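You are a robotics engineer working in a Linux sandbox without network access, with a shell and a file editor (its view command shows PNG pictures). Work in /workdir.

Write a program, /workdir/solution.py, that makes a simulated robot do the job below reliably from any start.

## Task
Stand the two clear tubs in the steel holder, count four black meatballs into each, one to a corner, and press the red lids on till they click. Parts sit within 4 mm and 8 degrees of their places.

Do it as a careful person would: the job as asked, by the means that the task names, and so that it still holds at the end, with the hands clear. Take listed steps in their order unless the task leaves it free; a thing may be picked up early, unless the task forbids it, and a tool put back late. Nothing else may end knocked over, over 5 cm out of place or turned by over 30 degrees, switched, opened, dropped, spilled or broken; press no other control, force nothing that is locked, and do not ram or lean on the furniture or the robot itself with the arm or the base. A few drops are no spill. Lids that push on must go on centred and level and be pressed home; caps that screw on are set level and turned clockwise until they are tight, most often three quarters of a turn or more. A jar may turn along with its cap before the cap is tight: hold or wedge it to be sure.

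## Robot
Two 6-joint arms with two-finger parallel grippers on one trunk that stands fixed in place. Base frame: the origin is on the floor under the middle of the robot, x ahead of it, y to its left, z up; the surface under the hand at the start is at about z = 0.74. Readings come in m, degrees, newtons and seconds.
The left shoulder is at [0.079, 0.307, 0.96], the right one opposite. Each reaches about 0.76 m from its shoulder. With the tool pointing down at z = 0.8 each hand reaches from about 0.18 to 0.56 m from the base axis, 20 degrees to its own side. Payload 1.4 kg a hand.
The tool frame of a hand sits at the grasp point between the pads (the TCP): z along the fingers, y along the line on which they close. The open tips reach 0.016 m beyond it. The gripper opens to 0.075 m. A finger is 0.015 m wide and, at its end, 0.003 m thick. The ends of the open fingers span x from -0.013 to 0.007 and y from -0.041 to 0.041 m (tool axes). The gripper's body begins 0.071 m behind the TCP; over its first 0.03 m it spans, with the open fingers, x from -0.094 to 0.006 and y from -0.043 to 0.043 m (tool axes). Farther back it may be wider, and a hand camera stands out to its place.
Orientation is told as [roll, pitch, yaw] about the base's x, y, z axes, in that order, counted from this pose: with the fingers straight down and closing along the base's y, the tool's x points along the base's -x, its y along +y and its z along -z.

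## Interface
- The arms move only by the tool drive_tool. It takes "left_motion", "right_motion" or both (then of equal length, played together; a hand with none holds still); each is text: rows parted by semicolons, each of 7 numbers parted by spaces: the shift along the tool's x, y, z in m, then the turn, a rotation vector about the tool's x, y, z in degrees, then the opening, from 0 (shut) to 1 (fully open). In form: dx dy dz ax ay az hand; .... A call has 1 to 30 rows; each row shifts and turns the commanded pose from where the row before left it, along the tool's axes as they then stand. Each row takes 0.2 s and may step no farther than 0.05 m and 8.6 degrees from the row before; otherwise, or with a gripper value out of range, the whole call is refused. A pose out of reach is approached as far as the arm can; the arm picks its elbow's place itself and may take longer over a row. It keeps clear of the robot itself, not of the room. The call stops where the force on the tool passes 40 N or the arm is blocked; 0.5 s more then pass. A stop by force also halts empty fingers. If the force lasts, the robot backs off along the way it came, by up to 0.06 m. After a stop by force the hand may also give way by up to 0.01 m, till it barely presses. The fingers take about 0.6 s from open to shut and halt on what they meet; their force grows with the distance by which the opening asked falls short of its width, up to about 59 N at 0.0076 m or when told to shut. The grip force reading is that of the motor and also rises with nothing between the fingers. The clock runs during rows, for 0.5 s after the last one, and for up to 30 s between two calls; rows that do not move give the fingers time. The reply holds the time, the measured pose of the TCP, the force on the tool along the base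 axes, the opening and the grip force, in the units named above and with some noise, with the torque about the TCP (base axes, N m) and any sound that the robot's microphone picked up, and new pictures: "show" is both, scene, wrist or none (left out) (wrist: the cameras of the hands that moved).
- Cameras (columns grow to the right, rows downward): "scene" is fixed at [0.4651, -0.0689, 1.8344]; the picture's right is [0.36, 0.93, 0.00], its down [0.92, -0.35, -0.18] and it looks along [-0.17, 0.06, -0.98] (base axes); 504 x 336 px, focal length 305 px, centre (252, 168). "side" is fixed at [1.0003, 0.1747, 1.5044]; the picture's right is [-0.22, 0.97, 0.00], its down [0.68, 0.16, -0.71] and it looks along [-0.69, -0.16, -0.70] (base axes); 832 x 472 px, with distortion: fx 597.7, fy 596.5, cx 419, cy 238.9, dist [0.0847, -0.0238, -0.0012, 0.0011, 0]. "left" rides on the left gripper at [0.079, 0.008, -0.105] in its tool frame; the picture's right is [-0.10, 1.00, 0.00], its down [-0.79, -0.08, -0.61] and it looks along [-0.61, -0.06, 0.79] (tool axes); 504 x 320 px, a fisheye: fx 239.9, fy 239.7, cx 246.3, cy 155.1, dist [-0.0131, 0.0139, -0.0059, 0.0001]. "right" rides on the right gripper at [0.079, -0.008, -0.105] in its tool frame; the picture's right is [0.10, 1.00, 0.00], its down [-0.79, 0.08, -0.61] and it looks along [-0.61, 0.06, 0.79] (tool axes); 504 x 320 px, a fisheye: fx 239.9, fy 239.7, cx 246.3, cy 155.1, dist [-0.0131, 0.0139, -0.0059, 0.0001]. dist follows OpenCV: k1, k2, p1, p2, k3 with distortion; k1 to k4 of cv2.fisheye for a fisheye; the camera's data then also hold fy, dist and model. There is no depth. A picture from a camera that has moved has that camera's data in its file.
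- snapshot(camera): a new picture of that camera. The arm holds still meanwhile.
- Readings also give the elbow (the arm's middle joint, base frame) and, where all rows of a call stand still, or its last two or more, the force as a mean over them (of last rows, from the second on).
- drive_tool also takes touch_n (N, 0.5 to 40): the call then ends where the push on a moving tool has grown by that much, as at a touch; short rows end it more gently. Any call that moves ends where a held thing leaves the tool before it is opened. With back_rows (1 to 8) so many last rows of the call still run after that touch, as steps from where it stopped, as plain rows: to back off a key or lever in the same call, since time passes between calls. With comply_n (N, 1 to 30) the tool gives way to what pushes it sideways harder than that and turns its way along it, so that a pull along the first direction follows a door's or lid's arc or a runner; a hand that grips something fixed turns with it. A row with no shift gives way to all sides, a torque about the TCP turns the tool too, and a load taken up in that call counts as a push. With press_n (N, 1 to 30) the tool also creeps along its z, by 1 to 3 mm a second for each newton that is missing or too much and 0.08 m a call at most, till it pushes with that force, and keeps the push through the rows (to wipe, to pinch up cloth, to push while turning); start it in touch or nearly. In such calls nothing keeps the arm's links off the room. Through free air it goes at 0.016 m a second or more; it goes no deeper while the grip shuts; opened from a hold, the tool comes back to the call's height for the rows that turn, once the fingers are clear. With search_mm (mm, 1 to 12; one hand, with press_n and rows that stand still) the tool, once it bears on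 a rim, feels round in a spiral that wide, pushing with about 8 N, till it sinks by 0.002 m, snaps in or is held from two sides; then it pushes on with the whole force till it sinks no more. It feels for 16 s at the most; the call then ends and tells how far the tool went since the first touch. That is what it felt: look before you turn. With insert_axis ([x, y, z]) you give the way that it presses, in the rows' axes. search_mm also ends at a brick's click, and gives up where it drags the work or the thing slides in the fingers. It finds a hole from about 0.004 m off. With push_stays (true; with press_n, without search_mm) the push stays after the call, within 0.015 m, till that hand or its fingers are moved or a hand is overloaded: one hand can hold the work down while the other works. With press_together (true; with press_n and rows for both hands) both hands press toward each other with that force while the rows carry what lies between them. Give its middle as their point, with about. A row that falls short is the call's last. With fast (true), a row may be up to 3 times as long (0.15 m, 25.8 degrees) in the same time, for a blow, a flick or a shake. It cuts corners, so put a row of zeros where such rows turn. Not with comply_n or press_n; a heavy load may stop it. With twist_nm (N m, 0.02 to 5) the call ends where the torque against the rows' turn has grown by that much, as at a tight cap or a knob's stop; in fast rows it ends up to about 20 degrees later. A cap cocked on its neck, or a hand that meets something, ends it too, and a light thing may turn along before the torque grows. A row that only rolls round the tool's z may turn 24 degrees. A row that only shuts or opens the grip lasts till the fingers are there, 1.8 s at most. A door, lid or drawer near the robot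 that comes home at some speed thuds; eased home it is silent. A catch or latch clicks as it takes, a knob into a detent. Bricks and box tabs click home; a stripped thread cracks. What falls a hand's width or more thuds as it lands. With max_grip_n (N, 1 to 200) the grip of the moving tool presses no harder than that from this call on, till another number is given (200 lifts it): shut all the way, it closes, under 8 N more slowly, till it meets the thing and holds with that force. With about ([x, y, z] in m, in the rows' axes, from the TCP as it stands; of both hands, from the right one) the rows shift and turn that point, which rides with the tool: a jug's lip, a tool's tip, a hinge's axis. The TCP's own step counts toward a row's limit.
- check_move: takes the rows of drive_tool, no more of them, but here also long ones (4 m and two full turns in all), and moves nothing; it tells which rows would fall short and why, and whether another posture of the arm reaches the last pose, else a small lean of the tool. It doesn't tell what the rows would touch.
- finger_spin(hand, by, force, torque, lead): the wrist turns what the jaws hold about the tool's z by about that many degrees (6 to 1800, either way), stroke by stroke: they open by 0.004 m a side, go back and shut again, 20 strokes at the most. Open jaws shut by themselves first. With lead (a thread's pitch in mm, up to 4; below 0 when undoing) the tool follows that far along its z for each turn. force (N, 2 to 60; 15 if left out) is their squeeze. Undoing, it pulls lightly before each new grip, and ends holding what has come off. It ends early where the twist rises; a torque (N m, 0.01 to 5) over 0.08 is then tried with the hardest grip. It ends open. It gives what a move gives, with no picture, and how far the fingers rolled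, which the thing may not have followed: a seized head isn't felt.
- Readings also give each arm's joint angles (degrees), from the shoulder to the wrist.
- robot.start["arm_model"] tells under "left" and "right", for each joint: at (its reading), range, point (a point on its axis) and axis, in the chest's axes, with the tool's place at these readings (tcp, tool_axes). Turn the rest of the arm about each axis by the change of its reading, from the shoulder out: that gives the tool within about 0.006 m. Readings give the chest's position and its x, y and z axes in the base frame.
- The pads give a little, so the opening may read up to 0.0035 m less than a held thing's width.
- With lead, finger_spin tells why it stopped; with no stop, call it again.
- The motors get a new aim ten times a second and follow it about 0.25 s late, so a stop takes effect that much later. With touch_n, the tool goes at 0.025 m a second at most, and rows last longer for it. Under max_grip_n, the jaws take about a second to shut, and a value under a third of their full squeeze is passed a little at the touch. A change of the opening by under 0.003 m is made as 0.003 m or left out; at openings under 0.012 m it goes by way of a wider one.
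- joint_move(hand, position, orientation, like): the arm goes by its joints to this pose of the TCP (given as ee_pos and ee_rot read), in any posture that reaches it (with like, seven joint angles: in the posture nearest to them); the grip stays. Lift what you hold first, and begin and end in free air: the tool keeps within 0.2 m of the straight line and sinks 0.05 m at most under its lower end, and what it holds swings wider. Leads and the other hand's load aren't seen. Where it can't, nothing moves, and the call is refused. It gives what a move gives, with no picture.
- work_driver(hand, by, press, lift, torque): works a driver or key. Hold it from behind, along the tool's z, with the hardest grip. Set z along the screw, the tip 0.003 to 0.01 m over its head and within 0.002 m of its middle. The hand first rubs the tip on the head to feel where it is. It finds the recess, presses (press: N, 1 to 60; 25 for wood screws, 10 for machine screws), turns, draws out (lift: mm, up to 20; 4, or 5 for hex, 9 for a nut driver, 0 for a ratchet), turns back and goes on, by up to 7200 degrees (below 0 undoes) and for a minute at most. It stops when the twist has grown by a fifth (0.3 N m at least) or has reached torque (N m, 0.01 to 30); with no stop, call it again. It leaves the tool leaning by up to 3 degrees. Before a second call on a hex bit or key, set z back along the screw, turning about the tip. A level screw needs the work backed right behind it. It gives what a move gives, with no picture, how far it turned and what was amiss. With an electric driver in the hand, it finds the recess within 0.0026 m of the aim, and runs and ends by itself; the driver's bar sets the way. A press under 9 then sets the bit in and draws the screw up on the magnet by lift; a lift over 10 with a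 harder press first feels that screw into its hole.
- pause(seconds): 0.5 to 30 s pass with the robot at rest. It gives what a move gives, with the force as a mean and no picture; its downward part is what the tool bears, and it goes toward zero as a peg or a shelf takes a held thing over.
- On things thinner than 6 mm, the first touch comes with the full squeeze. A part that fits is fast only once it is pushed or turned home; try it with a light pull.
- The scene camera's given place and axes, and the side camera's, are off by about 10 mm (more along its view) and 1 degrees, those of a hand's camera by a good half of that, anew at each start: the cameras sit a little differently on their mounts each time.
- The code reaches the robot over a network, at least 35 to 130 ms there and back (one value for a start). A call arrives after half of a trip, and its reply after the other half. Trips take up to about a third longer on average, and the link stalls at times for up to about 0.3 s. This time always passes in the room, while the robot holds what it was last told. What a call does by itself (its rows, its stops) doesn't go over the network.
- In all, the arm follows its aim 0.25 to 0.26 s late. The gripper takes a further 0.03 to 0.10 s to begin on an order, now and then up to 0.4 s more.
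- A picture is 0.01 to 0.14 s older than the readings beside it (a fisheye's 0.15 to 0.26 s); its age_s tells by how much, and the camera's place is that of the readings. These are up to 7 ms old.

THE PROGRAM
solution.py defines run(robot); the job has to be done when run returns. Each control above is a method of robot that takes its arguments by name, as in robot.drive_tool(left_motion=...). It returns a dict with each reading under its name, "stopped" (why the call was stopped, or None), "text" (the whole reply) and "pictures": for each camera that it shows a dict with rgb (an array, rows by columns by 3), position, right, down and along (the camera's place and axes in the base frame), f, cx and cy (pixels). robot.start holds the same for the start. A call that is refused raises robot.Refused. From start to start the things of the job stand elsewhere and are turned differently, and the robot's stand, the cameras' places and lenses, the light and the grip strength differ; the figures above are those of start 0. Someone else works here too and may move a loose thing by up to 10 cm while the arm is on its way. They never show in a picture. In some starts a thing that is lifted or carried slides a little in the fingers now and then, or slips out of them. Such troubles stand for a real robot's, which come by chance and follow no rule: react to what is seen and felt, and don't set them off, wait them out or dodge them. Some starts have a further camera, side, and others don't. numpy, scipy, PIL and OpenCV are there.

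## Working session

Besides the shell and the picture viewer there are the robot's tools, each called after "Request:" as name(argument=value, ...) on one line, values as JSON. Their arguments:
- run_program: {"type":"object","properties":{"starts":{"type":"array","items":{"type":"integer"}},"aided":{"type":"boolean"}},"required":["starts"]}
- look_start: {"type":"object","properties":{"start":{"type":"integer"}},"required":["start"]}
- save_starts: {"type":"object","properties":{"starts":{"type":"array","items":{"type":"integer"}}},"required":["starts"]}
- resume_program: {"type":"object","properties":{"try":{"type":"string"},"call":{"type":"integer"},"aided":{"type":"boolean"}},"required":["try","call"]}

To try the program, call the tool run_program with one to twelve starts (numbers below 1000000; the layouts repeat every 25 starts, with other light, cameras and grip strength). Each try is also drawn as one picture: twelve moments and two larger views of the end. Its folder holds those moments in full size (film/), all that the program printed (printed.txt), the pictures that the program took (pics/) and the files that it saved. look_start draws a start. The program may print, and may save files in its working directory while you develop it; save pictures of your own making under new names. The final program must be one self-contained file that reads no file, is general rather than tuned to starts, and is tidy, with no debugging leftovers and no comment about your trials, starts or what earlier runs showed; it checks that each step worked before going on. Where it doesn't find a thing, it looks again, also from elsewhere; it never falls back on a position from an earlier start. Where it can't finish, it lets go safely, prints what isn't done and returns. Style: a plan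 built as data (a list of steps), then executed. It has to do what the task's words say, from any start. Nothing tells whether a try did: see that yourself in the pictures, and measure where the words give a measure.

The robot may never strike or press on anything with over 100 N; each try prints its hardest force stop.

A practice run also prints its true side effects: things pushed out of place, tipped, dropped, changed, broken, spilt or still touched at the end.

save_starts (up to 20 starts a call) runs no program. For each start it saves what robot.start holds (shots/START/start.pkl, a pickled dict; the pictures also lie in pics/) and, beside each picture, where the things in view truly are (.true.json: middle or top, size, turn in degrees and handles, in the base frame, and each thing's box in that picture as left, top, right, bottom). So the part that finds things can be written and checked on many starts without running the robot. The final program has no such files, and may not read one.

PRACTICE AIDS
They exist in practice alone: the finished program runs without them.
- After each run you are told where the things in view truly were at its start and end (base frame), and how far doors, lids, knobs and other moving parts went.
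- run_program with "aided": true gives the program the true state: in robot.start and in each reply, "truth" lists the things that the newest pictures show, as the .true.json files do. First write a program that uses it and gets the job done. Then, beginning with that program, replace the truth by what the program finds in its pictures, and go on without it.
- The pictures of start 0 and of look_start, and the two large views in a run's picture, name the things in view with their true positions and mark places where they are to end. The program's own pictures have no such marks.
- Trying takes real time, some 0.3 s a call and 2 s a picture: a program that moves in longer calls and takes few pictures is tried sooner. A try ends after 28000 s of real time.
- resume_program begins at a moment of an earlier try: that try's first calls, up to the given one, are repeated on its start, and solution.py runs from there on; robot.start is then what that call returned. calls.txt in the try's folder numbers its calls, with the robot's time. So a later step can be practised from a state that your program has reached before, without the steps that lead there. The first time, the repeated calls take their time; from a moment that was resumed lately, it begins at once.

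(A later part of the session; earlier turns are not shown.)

```bash
cd /workdir; cat src/70_bench.py src/80_moves.py
```

```text
# ---------------------------------------------------------------- what is known of the things

COUNTS = {"tub": 2, "lid": 2, "ball": 8}
HALF_SIZES = {"tub": TUB_HALF, "lid": LID_HALF, "ball": BALL_RADIUS}
SURE = {"tub": 0.5, "lid": 0.6, "ball": 0.5}    # the support of an edge fit that shows a thing is there
VOXEL, PILE_HEIGHT = 0.008, 0.15
WORK_REGION = (*BOARD[:2], WORK_RANGE)


def outline_points(kind):
    """Points in a thing's own frame whose hull encloses it."""
    half = HALF_SIZES[kind]
    if kind == "ball":
        return half * unit(np.array(list(itertools.product((-1, 0, 1), repeat=3)))) * 1.1
    top = square(0, 0, half, half, TUB_HEIGHT) if kind == "tub" else square(0, 0, KNOB_RADIUS, KNOB_RADIUS, LID_HEIGHT)
    return np.r_[square(0, 0, half, half, 0), square(0, 0, half, half, LID_PLATE), top]


class Thing:
    """A tub, lid or ball: its pose in the station frame and how surely it has been seen (over 1: from close by)."""

    def __init__(self, kind, where, score):
        self.kind, self.pose, self.score = kind, where, score

    def boxes(self):
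        half = HALF_SIZES[self.kind]
        if self.kind == "tub":
            return fence((0, 0, half, half), TUB_WALL, TUB_HEIGHT, self.pose)
        if self.kind == "lid":
            return [slab((0, 0, size, size), 0, top, self.pose) for size, top in ((half, LID_PLATE), (KNOB_RADIUS, LID_HEIGHT))]
        return [slab((0, 0, 0.8 * half, 0.8 * half), -0.8 * half, 0.8 * half, self.pose)]


class Pocket:
    """One of the holder's two places and what has been put there."""

    def __init__(self, place):
        self.place = flat(*place, PLATE_TOP)
        self.tub, self.lid, self.balls = None, None, {}
        self.measured = False                   # whether the balls were last seen from about straight above
        self.checked = False                    # whether they have been counted just before the lid goes on
        self.pushes = dict.fromkeys(CORNERS, 0)

    def cell(self, corner):
        return apply(self.tub.pose, [*corner, TUB_WALL + BALL_REST])

    def rim(self):
        return self.tub.pose @ flat(0, 0, TUB_HEIGHT)

    def offset(self, corner):
        """How far out from its place the corner's ball lies, toward each of its two walls."""
        return (apply(inverse(self.tub.pose), self.balls[corner].pose[:3, 3])[:2] - corner) * np.sign(corner)

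    def astray(self):
        """The corners whose ball lies too far in, the worst first. Outward, the walls keep it near enough."""
        gaps = {corner: np.linalg.norm(self.offset(corner)) for corner in self.balls}
        return [corner for corner in sorted(gaps, key=gaps.get, reverse=True)
                if gaps[corner] > max(0.0026, np.linalg.norm(np.maximum(self.offset(corner), 0)) + 0.0005)]


class Bench:
    """The things on the table, in the station frame, and the room that they leave."""

    def __init__(self, station):
        self.station, self.holder = station, np.eye(4)
        self.pockets = [Pocket(place) for place in POCKETS]
        self.loose, self.vain = [], []
        self.pile_points = field((*BOARD[:2], 0.5), VOXEL, z=-BOARD_THICKNESS)[:, :, None] + np.outer(
            np.arange(0.5, 2 * PILE_HEIGHT / VOXEL), VOXEL * UP)
        self.pile_seen, self.pile_carved = np.zeros((2, *self.pile_points.shape[:3]), bool)
        self.pile_gaps = np.ones(self.pile_seen.shape)

    def things(self, without=None):
        placed = [thing for pocket in self.pockets for thing in (pocket.tub, pocket.lid, *pocket.balls.values()) if thing]
        return [thing for thing in self.loose + placed if thing is not without]

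    def seat(self, pocket):
        return self.holder @ pocket.place

    def middle(self, pocket):
        return apply(self.seat(pocket), TUB_HEIGHT / 2 * UP)

    def is_placed(self, where):
        return any(pocket.tub and distance(pocket.tub.pose, where) < 0.04 for pocket in self.pockets)

    # ---- room

    def gaps(self, centres, radii, without=None):
        """For each set of spheres: its gap to each hard thing, and its gap to the pile of cloth."""
        things = self.things(without)
        boxes = [slab(BOARD, -0.1, 0), slab((0, 0, 2, 2), -0.1, -BOARD_THICKNESS), slab(*SHELF, inverse(self.station)),
                 *fence(TRAY, TRAY_WALL, TRAY_RIM), *holder_boxes(self.holder)]
        gaps = [np.linalg.norm(centres - thing.pose[:3, 3], axis=-1) - BALL_RADIUS for thing in things if thing.kind == "ball"]
        for frame, low, high in boxes + [box for thing in things if thing.kind != "ball" for box in thing.boxes()]:
            over = np.abs(apply(inverse(frame), centres) - (low + high) / 2) - (high - low) / 2
            gaps.append(np.linalg.norm(np.maximum(over, 0), axis=-1) + np.minimum(over.max(-1), 0))
        cells = np.moveaxis(centres - self.pile_points[0, 0, 0], -1, 0) / VOXEL
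        soft = ndimage.map_coordinates(self.pile_gaps, cells, order=1, mode="nearest")
        return (np.array(gaps) - radii).min(-1).T, (soft - radii).min(-1)

    def map_pile(self, views):
        """Bounds the pile of cloth: it can only be where no view shows anything else, and its sides slope."""
        for view in views:
            coloured = red_mask(view, 0.2) | (view.tint > 0.16) & (view.value > 50)
            coloured = ndimage.binary_fill_holes(cv2.morphologyEx(coloured.astype(np.uint8), cv2.MORPH_CLOSE, np.ones((7, 7))))
            pixels = view.project(self.pile_points)
            seen = view.sample(view.free, pixels) > 0.99
            inside = view.sample(coloured.astype(np.float32), pixels) > 0.01
            self.pile_seen |= seen & inside
            self.pile_carved |= seen & ~inside
        solid = np.cumprod(~self.pile_carved[..., 1:], axis=2).astype(bool)
        foot = solid[..., 0] & self.pile_seen[..., 1] & (outside(BOARD, self.pile_points[:, :, 0]) > -0.02)
        for lid in self.things():
            if lid.kind == "lid" and lid.score > 0.8:
                foot &= np.linalg.norm(self.pile_points[:, :, 0, :2] - lid.pose[:2, 3], axis=-1) > 0.055
        patches = ndimage.label(foot)[0]
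        foot &= np.bincount(patches.ravel())[patches] * VOXEL ** 2 > 0.002
        foot = ndimage.binary_dilation(foot, iterations=20, mask=solid[..., 0] & ~self.pile_seen[..., 1])
        slope = 0.025 + 1.6 * VOXEL * ndimage.distance_transform_edt(foot)
        heights = np.minimum(np.minimum((solid.sum(2) + 1) * VOXEL, slope), PILE_HEIGHT) * foot
        inside = self.pile_points[..., 2] + BOARD_THICKNESS < heights[..., None]
        if inside.any():
            self.pile_gaps = VOXEL * np.where(inside, 0.5 - ndimage.distance_transform_edt(inside),
                                              ndimage.distance_transform_edt(~inside) - 0.5)

    # ---- seeing

    def blinds(self, frame, kinds=("lid", "ball"), without=None):
        """The boxes of the holder and of things of these kinds, which hide what lies behind them, as seen from a frame."""
        boxes = holder_boxes(self.holder) + [box for thing in self.things(without) if thing.kind in kinds for box in thing.boxes()]
        return [(inverse(frame) @ at, low, high) for at, low, high in boxes]

    def register(self, view, tries):
        """A fit of the station's edges to a view, or None where too little of it shows."""
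        guesses = [(inverse(view.pose), view.doubt)]
        if np.trace(view.doubt[3:, 3:]) > (2.2 * DEG) ** 2:
            back, seen = carry_over(self.holder), inverse(view.pose) @ self.holder
            pins = [pin_to_label(view, seen, doubt_at(view, self.holder), pair)
                    for ends in label_ends(view, PLATE_TOP) for pair in (ends, ends[::-1])]
            guesses += [(seen @ inverse(self.holder), back @ doubt @ back.T) for seen, doubt, surprise in pins if surprise < 30]
        fits = [fit_edges(view, lambda eye: station_edges(eye, self.holder), *guess, self.blinds(np.eye(4)), tries=tries)
                for guess in guesses]
        return max((fit for fit in fits if fit.count >= 15 and fit.support > 0.55), key=lambda fit: fit.score, default=None)

    def fit(self, view, kind, guess, doubt):
        """Fits a thing's edges near a guessed pose; the result's pose is in the station frame."""
        fit = fit_edges(view, EDGES[kind], inverse(view.pose) @ guess, doubt, self.blinds(guess, ()), tries=30)
        return fit._replace(pose=view.pose @ fit.pose)

    def fit_loose(self, view, kind, where):
        """The support and pose of the best fit of a tub or lid that lies at about this place in any of the ways it can."""
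        ways = resting(where, HALF_SIZES[kind], self.holder)
        ways += [way for pocket in self.pockets for way in askew(self.seat(pocket))
                 if kind == "tub" and distance(way[0], where) < 0.008]
        fits = [self.fit(view, kind, guess, doubt + doubt_at(view, guess)) for guess, doubt in ways]
        fit = max(fits, key=lambda fit: fit.support * min(fit.count, 8))
        return fit.support * (fit.count >= 4), fit.pose

    def candidates(self, view, kind, region):
        """(score, pose) of what may be a loose thing of the kind in a close view, the likeliest first."""
        found, known = find(kind, [view], region, self.holder), [thing.pose for thing in self.loose if thing.kind == kind]
        if kind == "ball":
            found += [(2.0, at) for at in known if np.linalg.norm(at[:2, 3] - region[:2]) < region[2] and view.sees(at[:3, 3])]
            found = thin_out([trace_ball(view, at[:3, 3], self.holder) for _, at in thin_out(found, 0.012)[:24]], 1.6 * BALL_RADIUS)
        found.sort(key=lambda pair: -pair[0] - 0.25 * any(distance(at, pair[1]) < 0.6 * HALF_SIZES[kind] for at in known))
        return [pair for pair in found if not self.is_placed(pair[1])][:2 * COUNTS[kind]]

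    def take_stock(self, views, kinds=COUNTS):
        """Lists anew the loose things that the views show from afar."""
        for kind in kinds:
            found = [(score - 0.25 * sum(k == kind and distance(where, at) < 0.02 for k, at in self.vain), where)
                     for score, where in find(kind, views, WORK_REGION, self.holder) if not self.is_placed(where)]
            wanted = COUNTS[kind] - sum({"tub": bool(p.tub), "lid": bool(p.lid), "ball": len(p.balls)}[kind] for p in self.pockets)
            found = thin_out([pair for pair in found if pair[0] > 0.2], 1.5 * HALF_SIZES[kind])[:wanted]
            self.loose = [thing for thing in self.loose if thing.kind != kind] + [Thing(kind, at, score) for score, at in found]
        self.map_pile(views)

    def refresh(self, view, target, span, kinds):
        """Brings the loose things round a target up to date from a close view; returns those that it shows."""
        middle, shown = target.pose[:3, 3], []
        for kind in kinds:
            half, known = HALF_SIZES[kind], [thing for thing in self.loose if thing.kind == kind]
            for score, where in self.candidates(view, kind, (*middle[:2], span)):
                ray = unit(where[:3, 3] - view.eye)
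                gaps = [np.linalg.norm(np.cross(thing.pose[:3, 3] - view.eye, ray)) for thing in known]
                thing = known[np.argmin(gaps)] if min(gaps, default=1) < 1.2 * half else Thing(kind, where, 0)
                if thing in shown:
                    continue
                support, where = (score, where) if kind == "ball" else self.fit_loose(view, kind, where)
                if support > SURE[kind] and score + support > (1.0 if thing in known else 1.25):
                    if thing is target or -ray[2] > 0.62:
                        if kind == "ball":
                            where = pose(None, steadied(view.eye, where[:3, 3], thing.pose[:3, 3]))
                        thing.pose, thing.score = where, 1 + support
                        if thing not in known:
                            known.append(thing)
                            self.loose.append(thing)
                    shown.append(thing)
        for thing in list(self.loose):
            points = apply(thing.pose, outline_points(thing.kind))
            if (thing.kind in kinds and thing not in shown and distance(thing.pose, target.pose) < 0.8 * span
                    and view.sees(points).all() and not hidden(points[-1], view.eye, self.blinds(np.eye(4), without=thing))):
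                thing.score -= 0.4
                if thing.score < 0.3:
                    self.loose.remove(thing)
        return shown

    def forget(self, thing):
        """Notes that a thing wasn't to be had where it seemed to lie."""
        self.vain.append((thing.kind, thing.pose))
        self.loose = [other for other in self.loose if other is not thing]

    def see_tub(self, views, pocket):
        """Takes from close views whether a tub stands in the pocket. One that hangs askew in it counts as loose."""
        seat = self.seat(pocket)
        ways = [(seat, spread(0.0012, 0.0005, 0.5, 1.0)), *askew(seat)]
        supports = np.array([np.mean([self.fit(view, "tub", *way).support for view in views]) for way in ways])
        best = (supports - 0.04 * (np.arange(len(ways)) > 0)).argmax()
        if supports[best] > SURE["tub"] - 0.07:
            self.loose = [thing for thing in self.loose if distance(thing.pose, seat) > 0.03]
            if best:
                self.loose.append(Thing("tub", ways[best][0], 1.5))
            else:
                pocket.tub = Thing("tub", seat, 2.0)

    def see_balls(self, view, pocket):
        """Takes from a close view where just a seated tub and its balls are; returns the corners that show a ball."""
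        seen = set()
        for corner in CORNERS:
            score, where = best_ball(view, pocket.cell(0.92 * np.array(corner)), 0.007, near_ball)
            if score > SURE["ball"] - 0.1 * (corner in pocket.balls):
                pocket.balls[corner] = Thing("ball", where, 1 + score)
                seen.add(corner)
        seat, centres = self.seat(pocket), [ball.pose[:3, 3] for ball in pocket.balls.values()]
        pocket.tub.pose = seat @ pose(None, tub_shift(view, seat, centres, holder_boxes(self.holder)))
        pocket.measured = unit(view.eye - seat[:3, 3])[2] > np.cos(22 * DEG)
        return seen

    def follow_holder(self, view):
        """Finds the holder anew and, if it has been shifted, moves what stands in it along."""
        found = find_holder(view, 0.0, holder_edges)
        if found and np.abs(apply(found[0], square(*PLATE, 0)) - apply(self.holder, square(*PLATE, 0))).max() > 0.005:
            for thing in set(self.things()) - set(self.loose):
                thing.pose = found[0] @ inverse(self.holder) @ thing.pose
            self.holder = found[0]


# ---------------------------------------------------------------- choosing grasps and ways

# How a kind is taken: the height of the grip on it, the openings to come with, the squeeze, the width that it then
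# has, in how many turns it can be taken, and how far the hand must rise till the fingertips are clear of it.
Handling = namedtuple("Handling", "height openings force width turns clear")
HANDLING = {"tub": Handling(0.0215, (FULL_OPENING,), 12, 0.0655, 4, 0.024),
            "lid": Handling(0.019, (0.042,), 30, 0.021, 12, 0.018),
            "ball": Handling(0.0015, (0.043, 0.037), 5, 0.0275, 24, 0.026)}
Grasp = namedtuple("Grasp", "cost arm thing hold opening")
Stroke = namedtuple("Stroke", "cost start length")

# A tub or lid is set on its place as by feel: it comes down beside it with one corner low, is drawn in till that
# corner catches, and is then levelled. Each stage: the shift toward the low corner, the tilt in degrees, the height.
HOOKING = {"tub": ((-0.004, 7, 0.021), (-0.004, 7, 0.013), (0.006, 7, 0.013), (0.006, 5, 0.004), (0.0035, 0, -0.003)),
           "lid": ((0.0045, 8, 0.013), (0.0045, 8, 0.003), (-0.007, 8, 0.003), (-0.008, 0, -0.005))}

GRIP_POINT = np.array([-0.001, 0, 0.0095])      # the spot between the pads that bears a thing, in tool axes
VIEW_POINT = np.array([0.024, 0, 0.07])         # a spot that the hand's camera sees well, in front of the fingers
PITCHES = np.radians([-20, -10, 0, 10, 20, 28, 35, 41, 46, 50])
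STEEP_LEAN = 31 * DEG                           # beyond it the camera cannot tell how deep a ball sits in the fingers
ROLLED_TO = 45 * DEG                            # how far past a ball's top the fingertips go as they roll it
HOVER = 0.055
WAY_CLEARANCE = 0.045                           # on the move the soft arm dips well below its path
PARKED = np.radians([-45, 5, 90, 85, 90, 0])


def hand_poses(point, tool_point, turns=24):
    """Tool poses, in many turns and leans, that bring a point of the tool to this point."""
    rots = [turn([0, 0, 2 * np.pi * k / turns]) @ turn([0, -pitch, 0]) @ TOOL_DOWN for k in range(turns) for pitch in PITCHES]
    return np.array([pose(rot, point - rot @ tool_point) for rot in rots])


def overhead_poses(arm, point):
    """Tool poses with the hand's camera straight above the point. Rolled on its side, the hand reaches farther."""
    rots = [turn([0, 0, k * np.pi / 12]) @ turn([roll * DEG, 0, 0]) @ turn([0, 17 * DEG, 0]) @ TOOL_DOWN
            for k in range(24) for roll in (-30, -15, 15, 30)]
    return np.array([pose(rot, point + 0.18 * UP - rot @ arm.mount[:3, 3]) for rot in rots])


def raised(poses, height, way=UP):
    return pose(None, height * way) @ poses


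def load_spheres(arm):
    """Spheres (x, y, z, radius) in tool axes that enclose what the hand holds."""
    if not arm.held:
        return []
    if arm.held.kind == "ball":
        return [(*arm.hold[:3, 3], BALL_RADIUS)]
    ticks = np.linspace(-1, 1, 4) * (HALF_SIZES[arm.held.kind] - 0.005)
    return [(*apply(arm.hold, [x, y, 0.008]), 0.008) for x in ticks for y in ticks]


def pose_costs(bench, arm, goals, opening, without=None, wanted=0.008, load=(), rise=0.0):
    """How awkward each tool pose is, come to from this far above it, and its link angles.

    Awkward are things close by, a leaning hand, joints near their ends and an elbow too straight for fine moves.
    """
    links, room = arm.reach(goals)
    elbow = links[:, 2].copy()
    if rise and (room > 0).any():
        higher, room_there = arm.reach(raised(goals[room > 0], rise))
        elbow[room > 0] = np.minimum(elbow[room > 0], higher[:, 2])
        room[room > 0] = np.minimum(room[room > 0], room_there)
    costs, fine = np.full(len(goals), np.inf), room > 0.5 * DEG
    if fine.any():
        hard, soft = bench.gaps(*arm.spheres(links[fine], opening, load), without)
        crowded = (np.maximum(wanted - hard, 0) / wanted * 2) ** 2 + np.maximum(wanted / 4 - hard, 0) / 0.0002
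        costs[fine] = (crowded.sum(1) + (np.maximum(wanted + 0.004 - soft, 0) / 0.008) ** 2
                       + (np.maximum(12 * DEG - room[fine], 0) / (4 * DEG)) ** 2 + (lean_of(goals[fine]) / (25 * DEG)) ** 2
                       + (np.maximum(48 * DEG + arm.errors[2] - elbow[fine], 0) / (5.5 * DEG)) ** 2)
        for shunned in arm.shunned:
            costs += 5 * np.exp(-np.sum(((links - shunned) / (14 * DEG)) ** 2, axis=1))
    return costs, links


def way_costs(start, ends):
    return np.abs(ends - start) @ np.array([0.3, 0.3, 0.3, 0.3, 1.0, 0.5])


def drop_poses(arm, cell, rim, opening, centre):
    """Tool poses that hold a ball's centre over the cell with the fingertips just above the rim."""
    goals = hand_poses(cell, centre)
    spheres = np.array(hand_spheres(opening, arm.mount[:3, 3]))
    tips = spheres[spheres[:, 2] > 0]
    goals[:, 2, 3] = rim + 0.004 - (goals[:, 2, :3] @ tips[:, :3].T - tips[:, 3]).min(1)
    return goals


def tipping_cost(angle):
    """A ball that comes down tipped from the side it lay on rolls off its place."""
    return 12 * np.tanh((angle / (14 * DEG)) ** 2)


def drop_costs(bench, arm, cell):
    """For each pitch at which a ball is taken: how awkward it is to drop it into the cell."""
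    goals = drop_poses(arm, cell, cell[2] - TUB_WALL - BALL_REST + TUB_HEIGHT, 0.036, GRIP_POINT)
    costs = pose_costs(bench, arm, goals, 0.036, wanted=0.004, rise=0.02)[0].reshape(-1, len(PITCHES)).min(0)
    return np.where(PITCHES > STEEP_LEAN, 5, (costs + tipping_cost(PITCHES[:, None] - PITCHES)).min(1))


def spread_poses(pocket, corner):
    """Tool poses with the shut fingertips amid a tub's balls, such that they open along the corner's diagonal."""
    spots = [pocket.cell(shift * unit(np.array([corner[1], -corner[0]]))) + 0.008 * UP for shift in (-0.002, -0.001, 0, 0.001, 0.002)]
    turns = [turn([0, 0, yaw_of(pocket.tub.pose) + np.arctan2(corner[1], corner[0]) + side * np.pi / 2]) for side in (1, -1)]
    leans = [turn([roll * DEG, -pitch * DEG, 0]) @ TOOL_DOWN for roll in (-24, -12, 0, 12, 24) for pitch in (-25, -12, 0, 12, 25)]
    return np.array([pose(a @ b, spot) @ pose(None, [0, 0, -0.011]) for spot in spots for a in turns for b in leans])


def spread_opening(arm, tool, centre):
    """The opening at which a finger of the tool in this pose has pushed a ball's centre as far as this point."""
    openings, local = np.arange(0.007, 0.02, 0.0005), apply(inverse(tool), centre)
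    spheres = np.array([hand_spheres(opening, arm.mount[:3, 3]) for opening in openings])
    gaps = (np.linalg.norm(spheres[..., :3] - local, axis=-1) - spheres[..., 3]).min(1)
    return openings[np.abs(gaps - BALL_RADIUS).argmin()]


def grasps(bench, arm, things, target):
    """The best way for the arm to take each of the things at each opening, so that it can also set it on the target."""
    kind = things[0].kind
    handling = HANDLING[kind]
    holds = hand_poses(handling.height * UP, GRIP_POINT, handling.turns)
    later = np.tile(drop_costs(bench, arm, target[:3, 3]), handling.turns) if kind == "ball" else 0
    shut = [sphere for sphere in hand_spheres(handling.width, arm.mount[:3, 3]) if sphere[2] > 0.01]
    for thing in things:
        for opening in handling.openings:
            costs, links = pose_costs(bench, arm, thing.pose @ holds, opening, thing, load=shut, rise=HOVER)
            costs += later + way_costs(arm.links(), links) + (opening < handling.openings[0])
            fine = np.isfinite(costs)
            if kind != "ball" and fine.any():
                ends, there = zip(*(pose_costs(bench, arm, end @ holds[fine], opening, thing, rise=0.03)
                                    for end in quarters(target)))
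                costs[fine] += np.min(np.array(ends) + way_costs(links[fine], np.array(there)), axis=0)
            yield Grasp(costs.min() + 8 * max(0.85 - thing.score, 0), arm, thing, holds[costs.argmin()], opening)


def hardship(bench, arm, ball, centre):
    """How hard the ball would be to take if it lay with its centre there."""
    handling, outward = HANDLING["ball"], centre - arm.shoulder()
    goals = hand_poses(centre + handling.height * UP, GRIP_POINT)
    costs = pose_costs(bench, arm, goals[goals[:, :3, 2] @ (outward * [1, 1, 0]) >= 0], handling.openings[-1], ball)[0]
    return min(costs.min(), 50) + 400 * max(np.linalg.norm(outward[:2]) - 0.56, 0)


def easier_way(bench, arm, ball):
    """The way in which the ball is free to roll to where it is easier to take; None if there is none."""
    centre, lengths = ball.pose[:3, 3], np.arange(19) * 0.005
    options = [(hardship(bench, arm, ball, centre), None)]
    for angle in np.arange(24) * np.pi / 12:
        way = np.array([np.cos(angle), np.sin(angle), 0])
        path = centre + np.outer(lengths, way)
        gaps, levels = bench.gaps(path[:, None] + 0.004 * UP, BALL_RADIUS, ball)[0].min(1), ground(path, bench.holder)
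        free = np.cumprod((gaps > min(gaps[0], 0.003) - 0.0004) & (levels == levels[0])).sum()
        options += [(hardship(bench, arm, ball, path[k]) + 200 * lengths[k], way) for k in (4, 8, 13, 18) if k < free]
    return min(options, key=lambda option: option[0])[1]


def crown_poses(arm, spot):
    """Tool poses with the lowest part of the shut fingertips at the spot. Rolled on its side, the hand reaches farthest."""
    outward = turn([0, 0, np.arctan2(*(spot - arm.shoulder())[1::-1])])
    rots = np.array([outward @ turn([0, 0, swing * DEG]) @ turn([0, -lean * DEG, 0]) @ TOOL_DOWN @ turn([0, 0, roll * DEG])
                     for swing in (-12, 0, 12) for lean in (0, 20, 35, 45, 52, 56, 60, 63) for roll in range(-105, 106, 15)])
    tips = square(0, 0, FINGER_FRONT[0, 0], FINGER_FRONT[0, 1], FINGER_FRONT[0, 2]) @ rots.transpose(0, 2, 1)
    shares = np.exp(-tips[..., 2:] / 0.004)
    return np.array([pose(rot, spot - tip) for rot, tip in zip(rots, (tips * shares).sum(1) / shares.sum(1))])


def best_stroke(bench, arm, ball, way):
    """The best stroke over the ball's crown that rolls it this way; its first tool pose is given from the ball's centre."""
    centre, options = ball.pose[:3, 3], []
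    for first in np.radians([-25, -10, 5, 20]):
        goals = crown_poses(arm, centre + BALL_RADIUS * (np.sin(first) * way + np.cos(first) * UP))
        length = BALL_RADIUS * (ROLLED_TO - first + np.sin(ROLLED_TO) - np.sin(first))
        costs = sum(pose_costs(bench, arm, raised(goals, gone, way), 0, ball, 0.006)[0] for gone in (0, length))
        options.append(Stroke(costs.min() + 20 * first, pose(None, -centre) @ goals[costs.argmin()], length))
    return min(options, key=lambda stroke: stroke.cost)


def hooked(target, end, way, stage):
    """The pose of a load that is to end at end on the target, at a stage of being hooked on by the corner that lies this way."""
    shift, tilt, height = stage
    return target @ pose(turn(tilt * DEG * unit(np.cross(UP, way))), shift * way + height * UP) @ inverse(target) @ end


def lean_of(tools):
    return np.arccos(np.clip(-tools[..., 2, 2], -1, 1))


def free_spots(bench, thing):
    """Level poses on the board, for a ball also in the tray, in which the thing could be laid down."""
    spots = field((*BOARD[:2], 0.2), 0.03).reshape(-1, 3)
    apart = np.minimum(outside(TRAY, spots), outside(PLATE, apply(inverse(bench.holder), spots)))
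    free = (apart > 0.035) & (outside(BOARD, spots) < -0.022)
    if thing.kind == "ball":
        free |= outside(TRAY, spots) < -0.028
        spots[:, 2] = ground(spots, bench.holder) + BALL_REST
    return np.array([flat(*spot, yaw) for spot in spots[free] for yaw in np.arange(12) * np.pi / 6])


def route(bench, arm, end):
    """The postures, from the present one to the end, between which even arcs keep the arm and its load clear."""
    start, load = arm.links(), load_spheres(arm)
    ends = arm.tools([start, end])

    def gap(postures):
        hard, soft = bench.gaps(*arm.spheres(postures, arm.opening, load), arm.held)
        return np.minimum(hard.min(1), soft + 0.004)

    def danger(postures):
        samples = np.concatenate([np.linspace(a, b, 3 + int(np.abs(b - a).max() / (2.5 * DEG))) for a, b in zip(postures, postures[1:])])
        gone = np.linalg.norm(arm.tools(samples)[:, None, :3, 3] - ends[:, :3, 3], axis=-1)
        wanted = np.minimum((at_ends - 0.003 + 0.4 * gone).min(1), WAY_CLEARANCE)
        return np.sum((np.maximum(wanted - gap(samples), 0) / np.maximum(wanted, 0.01)) ** 3)

    routes, at_ends = [[start, end]], gap([start, end])
    for lift in (0.005, 0.025, 0.05, 0.09, 0.14):
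        top = ends[:, 2, 3].max() + lift
        tops = [arm.lifted(links, top - at[2, 3]) for at, links in zip(ends, (start, end))]
        routes += [[start, tops[0], end], [start, tops[1], end], [start, *tops, end]]
    costs = []
    for postures in routes:
        costs.append(danger(postures) + 0.002 * len(costs))
        if min(costs) <= 0.002 * len(costs):
            break
    return routes[np.argmin(costs)]
```

```bash
cd /workdir; sed -n 1,330p src/90_job.py
```

```text
# ---------------------------------------------------------------- doing the job

ROUGHLY, LOOSELY, CLOSELY = tolerance(0.035, 0.035, 15, 15), tolerance(0.002, 0.002, 3, 3), tolerance(0.0012, 0.003, 2, 2)
FOR_HOOKING, FOR_DROPPING = tolerance(0.0012, 0.0018, 1.4, 0.9), tolerance(0.0007, 0.0018, 3, 4)
FOR_SPREADING, FOR_ROLLING = tolerance(0.001, 0.002, 4, 7), tolerance(0.0015, 0.002, 4, 7)
AWKWARD = 16                                    # the cost of a grasp beyond which the ball is first rolled nearer
MOST_STROKES, ROLLING_FORCE = 24, 1.0           # for rolling one ball
PRESS_FORCES, HARDEST_PRESS = (12, 22), 29      # on a lid, one after the other till it clicks

# How far a held thing may be from where it is thought to be: level across the fingers, along their closing line
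# and upward, then turned about these three axes.
JUST_GRIPPED = np.array([0.002, 0.0005, 0.0005, 0.5 * DEG, 0.5 * DEG, 2 * DEG])
SLID = np.array([0.002, 0.0005, 0.004, 1 * DEG, 5 * DEG, 4 * DEG])


class Setback(Exception):
    """Something did not go as planned; the step is taken up afresh."""


class Worker:
    """Does the steps of the plan with one arm at a time, the other one parked."""

    def __init__(self, robot):
        self.robot = robot
        self.arms = [Arm(robot, "right"), Arm(robot, "left")]
        self.active, self.bench, self.cameras, self.in_doubt = None, None, {}, False
        self.step, self.searches, self.strokes, self.vain_strokes = None, 0, 0, 0

    # ---- looking

    def fixed_views(self):
        """New pictures of the fixed cameras, with the robot blanked out, in the station frame once that is known."""
        views = []
        for name in ("scene", "side"):
            if name not in self.robot.start["pictures"]:
                continue
            view = View(self.robot.snapshot(camera=name)["pictures"][name])
            view.free = view.free.copy()
            cover(view, view.free, apply(inverse(view.told), list(itertools.product(*zip(*slab(*SHELF)[1:])))), 4)
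            for arm in self.arms:
                centres, radii = arm.spheres(arm.links(), arm.opening)
                for centre, radius in zip(apply(inverse(view.told) @ arm.station, centres[0]), radii):
                    cover(view, view.free, centre + square(0, 0, radius + 0.01, radius + 0.01, 0))
            if name not in self.cameras:
                view.doubt = mount_doubt(view)
                found = self.find_station(view)
                if not found:
                    continue
                self.cameras[name] = inverse(found.pose)
            view.pose, view.doubt = self.cameras[name], spread(0.002, 0.001, 0.2, 0.2)
            views.append(view)
        return views

    def find_station(self, view):
        """The fit of the station to a view in the base frame. The first one founds the station frame."""
        found = find_holder(view, TABLE_HEIGHT + BOARD_THICKNESS, station_edges)
        if found and not self.bench:
            self.bench = Bench(found[0])
            for arm in self.arms:
                arm.station = found[0]
        return found and found[1]

    def register(self, arm, unsure, tries):
        """A view of the hand's camera and the fit of the station to what the load leaves of it."""
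        view = arm.view(unsure)
        whole = view.free.copy()
        if arm.held and arm.held.kind != "tub":
            cover(view, view.free, apply(inverse(arm.mount) @ arm.hold, outline_points(arm.held.kind)), 5)
        fit, view.free = self.bench.register(view, tries), whole
        return view, fit

    def look(self, arm, just_gripped=False, again=True):
        """A view of the hand's camera. It tells where the hand is and how it holds its load."""
        view, fit = self.register(arm, 0.0001, 60)
        if not fit or fit.support < 0.68:
            doubt = arm.error_doubt
            wide_view, wide_fit = self.register(arm, 0.03, 150)
            if wide_fit and wide_fit.support > 0.62 and wide_fit.score > (fit.score if fit else 30) + 10:
                view, fit = wide_view, wide_fit
            else:
                arm.error_doubt = doubt
        if fit:
            arm.learn_place(view, fit)
        elif again:
            arm.send([], 1, show="wrist")
            return self.look(arm, just_gripped, False)
        view.placed = bool(fit)
        if arm.held and arm.held.kind == "ball":
            self.see_held_ball(arm, view, just_gripped)
        elif arm.held and just_gripped:
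            self.see_load(arm, view, JUST_GRIPPED, SURE[arm.held.kind] - 0.05)
        elif arm.held and arm.held.kind == "lid":
            self.see_load(arm, view, SLID, 0.8, least=0.003)
        return view

    def see_held_ball(self, arm, view, just_gripped):
        """Finds the ball between the fingers. When just gripped it still lies on the ground, which tells its depth."""
        centre = (arm.pose @ arm.hold)[:3, 3]
        if just_gripped:
            score, where = best_ball(view, np.r_[centre[:2], arm.held.pose[2, 3]], 0.004, circle_score)
            centre = steadied(view.eye, where[:3, 3], centre) if score > 0.3 else centre
        else:
            centre = slid_ball(view, centre, unit(np.cross(arm.pose[:3, 1], UP)))
        arm.hold[:3, 3] = apply(inverse(arm.pose), centre)

    def see_load(self, arm, view, play, support, least=0.0):
        """Finds the held tub or lid, given this much play; a shift of under least is put down to the picture."""
        kind, up, mask = arm.held.kind, arm.pose[2, :3], view.free.copy()
        if kind == "lid":
            reds = [apply(thing.pose, outline_points(kind)) for thing in self.bench.things() if thing.kind == kind]
            label = apply(self.bench.holder, square(*LABEL, PLATE_TOP))
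            for points in [np.linspace(label[:2], label[:1:-1], 5).reshape(-1, 3), *reds]:
                if view.sees(points).any():
                    cover(view, mask, apply(inverse(view.pose), points), 3)
        level = pose(proper([np.cross([0, 1, 0], up), [0, 1, 0], up]), apply(arm.hold, HANDLING[kind].height * UP))
        to_thing = carry_over(inverse(arm.hold) @ level)
        doubt = to_thing @ np.diag(play ** 2) @ to_thing.T
        fit = fit_edges(view, EDGES[kind], inverse(arm.mount) @ arm.hold, doubt, mask=mask, tries=30)
        if fit.count >= 4 and fit.support > support and np.linalg.norm((arm.mount @ fit.pose - arm.hold)[:3, 3]) >= least:
            arm.hold = arm.mount @ fit.pose

    def viewpoint(self, arm, point, farther=0.0, avoid=(), steep=False):
        """The cost and posture of the best place to see the point from, in another turn than the poses to avoid."""
        goals = hand_poses(point, VIEW_POINT + farther * unit(VIEW_POINT - arm.mount[:3, 3]))
        if steep:
            goals = np.r_[goals, overhead_poses(arm, point)]
        wanted = 0.02 if arm.ready else 0.05
        costs, links = pose_costs(self.bench, arm, goals, arm.opening, arm.held, wanted, load_spheres(arm))
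        costs += way_costs(arm.links(), links) + steep * 35 * (1 - unit((goals @ arm.mount)[:, :3, 3] - point)[:, 2])
        for other in avoid:
            costs += 6 * np.maximum(goals[:, :3, 1] @ other[:3, 1] - 0.6, 0) / 0.4
        return costs.min(), links[costs.argmin()]

    def face(self, arm, point, **wishes):
        """Moves the hand to where its camera sees the point well."""
        cost, links = self.viewpoint(arm, point, **wishes)
        if not cost < 70:
            raise Setback("no place to look from")
        self.travel(arm, links)

    def peer(self, arm, point, **wishes):
        self.face(arm, point, **wishes)
        return self.look(arm)

    def survey(self, thorough=False):
        """Takes stock from the fixed cameras and, if thorough, from a hand's camera all round the board."""
        views = []
        if thorough:
            self.searches += 1
            for x, y in square(*BOARD[:2], 0.11, 0.13, 0)[:, :2]:
                arm = self.arms[int(apply(self.bench.station, [x, y, 0])[1] > 0.03)]
                self.take_turn(arm)
                views.append(self.peer(arm, np.array([x, y, 0]), farther=0.06 + 0.03 * (self.searches % 3)))
        self.take_turn(None)
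        fixed = self.fixed_views()
        for view in fixed[:1]:
            self.bench.follow_holder(view)
        self.bench.take_stock(fixed + [view for view in views if view.placed])

    def take_bearings(self):
        """After a mishap: looks anew at the whole bench and into the open pockets."""
        arm, self.in_doubt = self.active, False
        self.survey()
        if arm and not arm.held:
            self.take_turn(arm)
            for pocket in self.bench.pockets:
                if not pocket.lid:
                    self.inspect(arm, pocket)

    # ---- moving

    def mishap(self, text):
        self.in_doubt = True
        return Setback(text)

    def check(self, arm, stopped):
        """Raises a setback if the load has left the hand or the move was cut short."""
        if arm.held and arm.opening < HANDLING[arm.held.kind].width - 0.006:
            lost, arm.held = arm.held, None
            raise self.mishap(f"the {lost.kind} slipped out")
        if stopped and stopped != FELL_SHORT:
            raise self.mishap(f"the {arm.hand} arm {stopped.split(';')[0]}")

    def expect(self, arm, goal, within):
        if np.abs(arm.miss(goal) / within).max() > 1:
            raise Setback(f"the {arm.hand} hand does not get to its place")

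    def travel(self, arm, end, show=True):
        postures = route(self.bench, arm, end) if self.bench else [arm.links(), end]
        self.check(arm, arm.follow(np.concatenate([arm.arc(a, b) for a, b in zip(postures, postures[1:])]), show=show))

    def travel_to(self, arm, goal):
        links, room = arm.reach(goal)
        if room[0] < -1 * DEG:
            raise Setback("a pose on the way is out of reach")
        self.travel(arm, links[0])
        self.expect(arm, goal, ROUGHLY)

    def glide(self, arm, goal, speed=0.08, **options):
        self.check(arm, arm.glide(goal, speed, **options))

    def trim(self, arm, goal, within, tries=7):
        there = arm.trim(goal, within, tries)
        self.check(arm, arm.stopped)
        return there

    def park(self, arm):
        self.travel(arm, np.r_[PARKED[:5], np.clip(arm.links()[5], -1, 1)], show=False)

    def take_turn(self, arm):
        """Parks the arm at work and, unless arm is None, gets that one ready."""
        if self.active and self.active is not arm:
            self.park(self.active)
        self.active = arm
        if arm and not arm.ready:
            self.calibrate(arm)

    def calibrate(self, arm):
        """Learns how the camera sits on the hand and where the hand truly is, from three sides of the holder."""
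        views, poses, mounted = [], [], False
        for farther in (0.13, 0.10, 0.07, 0.13, 0.16, 0.10, 0.13):
            self.face(arm, apply(self.bench.holder, [0, -0.02, 0]), farther=farther, avoid=poses[-2:])
            mounted = mounted or arm.find_mount()
            view = self.look(arm)
            poses.append(arm.pose)
            views += [view] * view.placed
            if len(views) == 3:
                arm.ready = True
                self.bench.map_pile(views)
                return
        raise Setback(f"the {arm.hand} camera does not find the holder")

    # ---- taking things

    def best_grasp(self, things, arms, target):
        options = [grasp._replace(cost=grasp.cost + 2.0 * (arm is not self.active) + 1.5 * (not arm.ready))
                   for arm in arms if things for grasp in grasps(self.bench, arm, things, target)]
        return min((grasp for grasp in options if grasp.cost < 80), key=lambda grasp: grasp.cost, default=None)

    def choose(self, kind, target):
        """The best grasp of any loose thing of the kind, with its arm ready; searches if none is known."""
        for search in (None, False, True):
            if search is not None:
                self.survey(search)
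            while True:
                things = [thing for thing in self.bench.loose if thing.kind == kind]
                grasp = self.best_grasp(things, self.arms, target)
                if kind == "ball" and (not grasp or grasp.cost > AWKWARD) and self.coax(things):
                    continue
                if not grasp:
                    break
                was_ready = grasp.arm.ready
                self.take_turn(grasp.arm)
                if was_ready:
                    return grasp
        raise Setback(f"no {kind} is found within reach")

    def coax(self, balls):
        """Rolls one of these balls, which lie too far off or too near a wall, a little way out; tells whether it did."""
        pairs = [(arm, ball) for arm in self.arms for ball in balls if self.strokes < MOST_STROKES]
        pairs.sort(key=lambda pair: hardship(self.bench, *pair, pair[1].pose[:3, 3]) + 15 * (pair[0] is not self.active))
        for arm, ball in pairs[:len(balls) + 1]:
            way = easier_way(self.bench, arm, ball)
            if way is not None and best_stroke(self.bench, arm, ball, way).cost < 50:
                self.strokes += 1
                self.take_turn(arm)
                self.roll(arm, ball, way)
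                self.survey()
                stayed = any(distance(ball.pose, other.pose) < 0.004 for other in self.bench.loose)
                self.vain_strokes = min(self.vain_strokes + 1, 3) if stayed else 0
                return True
        return False

    def roll(self, arm, ball, way):
        """Draws the shut fingertips lightly over the ball's crown. Little else is in view there, so the ball places the hand."""
        stroke = best_stroke(self.bench, arm, ball, way)
        start = ball.pose @ stroke.start
        if arm.opening > 0.003:
            arm.set_fingers(0, 15)
        self.travel_to(arm, raised(start, 0.035))
        score, seen = apparent_ball(arm.view(), ball.pose[:3, 3])
        if score < SURE["ball"]:
            self.bench.forget(ball)
            raise Setback("the ball is not where it was seen")
        arm.local = pose(None, ball.pose[:3, 3] - seen)
        self.glide(arm, raised(start, 0.008), 0.05)
        self.trim(arm, raised(start, 0.008), FOR_ROLLING, 4)
        self.expect(arm, raised(start, 0.008), 3 * FOR_ROLLING)
        give = min(ROLLING_FORCE * np.sum(arm.slopes()[2] ** 2 / STIFFNESS), 0.006)
        start = raised(start, -0.003 - give - 0.0015 * self.vain_strokes)
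        for goal in (start, raised(start, stroke.length, way)):
            self.glide(arm, goal, 0.02, free=False)
        self.rise(arm, 0.04)

    def sight(self, arm, thing, span):
        """Looks at the thing and at what lies round it."""
        kinds = {other.kind for other in self.bench.loose} if span > 0.05 else {thing.kind}
        if thing not in self.bench.refresh(self.look(arm), thing, span, kinds):
            self.bench.forget(thing)
            raise Setback(f"the {thing.kind} is not where it was seen")

    def fetch(self, kind, target):
        """Has a thing of the kind in hand, gripped so that it can be set on the target; returns the arm."""
        for arm in self.arms:
            if arm.held:
                self.take_turn(arm)
                if arm.held.kind == kind:
                    return arm
                self.put_back(arm)
        grasp, handling = self.choose(kind, target), HANDLING[kind]
        arm, thing = grasp.arm, grasp.thing

        def goal(height=0.0):
            return raised(thing.pose @ grasp.hold, height, thing.pose[:3, 2])

        for _ in range(4):
            if abs(arm.opening - grasp.opening) > 0.003:
                arm.set_fingers(grasp.opening)
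            self.travel_to(arm, goal(HOVER))
            self.sight(arm, thing, 0.12)
            grasp = self.best_grasp([thing], [arm], target)
            if not grasp:
                thing.score -= 0.3
                raise Setback(f"the {kind} is out of reach")
            if np.abs(arm.miss(goal(HOVER)) / tolerance(0.015, 0.02, 12, 16)).max() < 1:
                break
        if abs(arm.opening - grasp.opening) > 0.003:
            arm.set_fingers(grasp.opening)
        self.glide(arm, goal(handling.clear), show=True)
        self.sight(arm, thing, 0.03)
```

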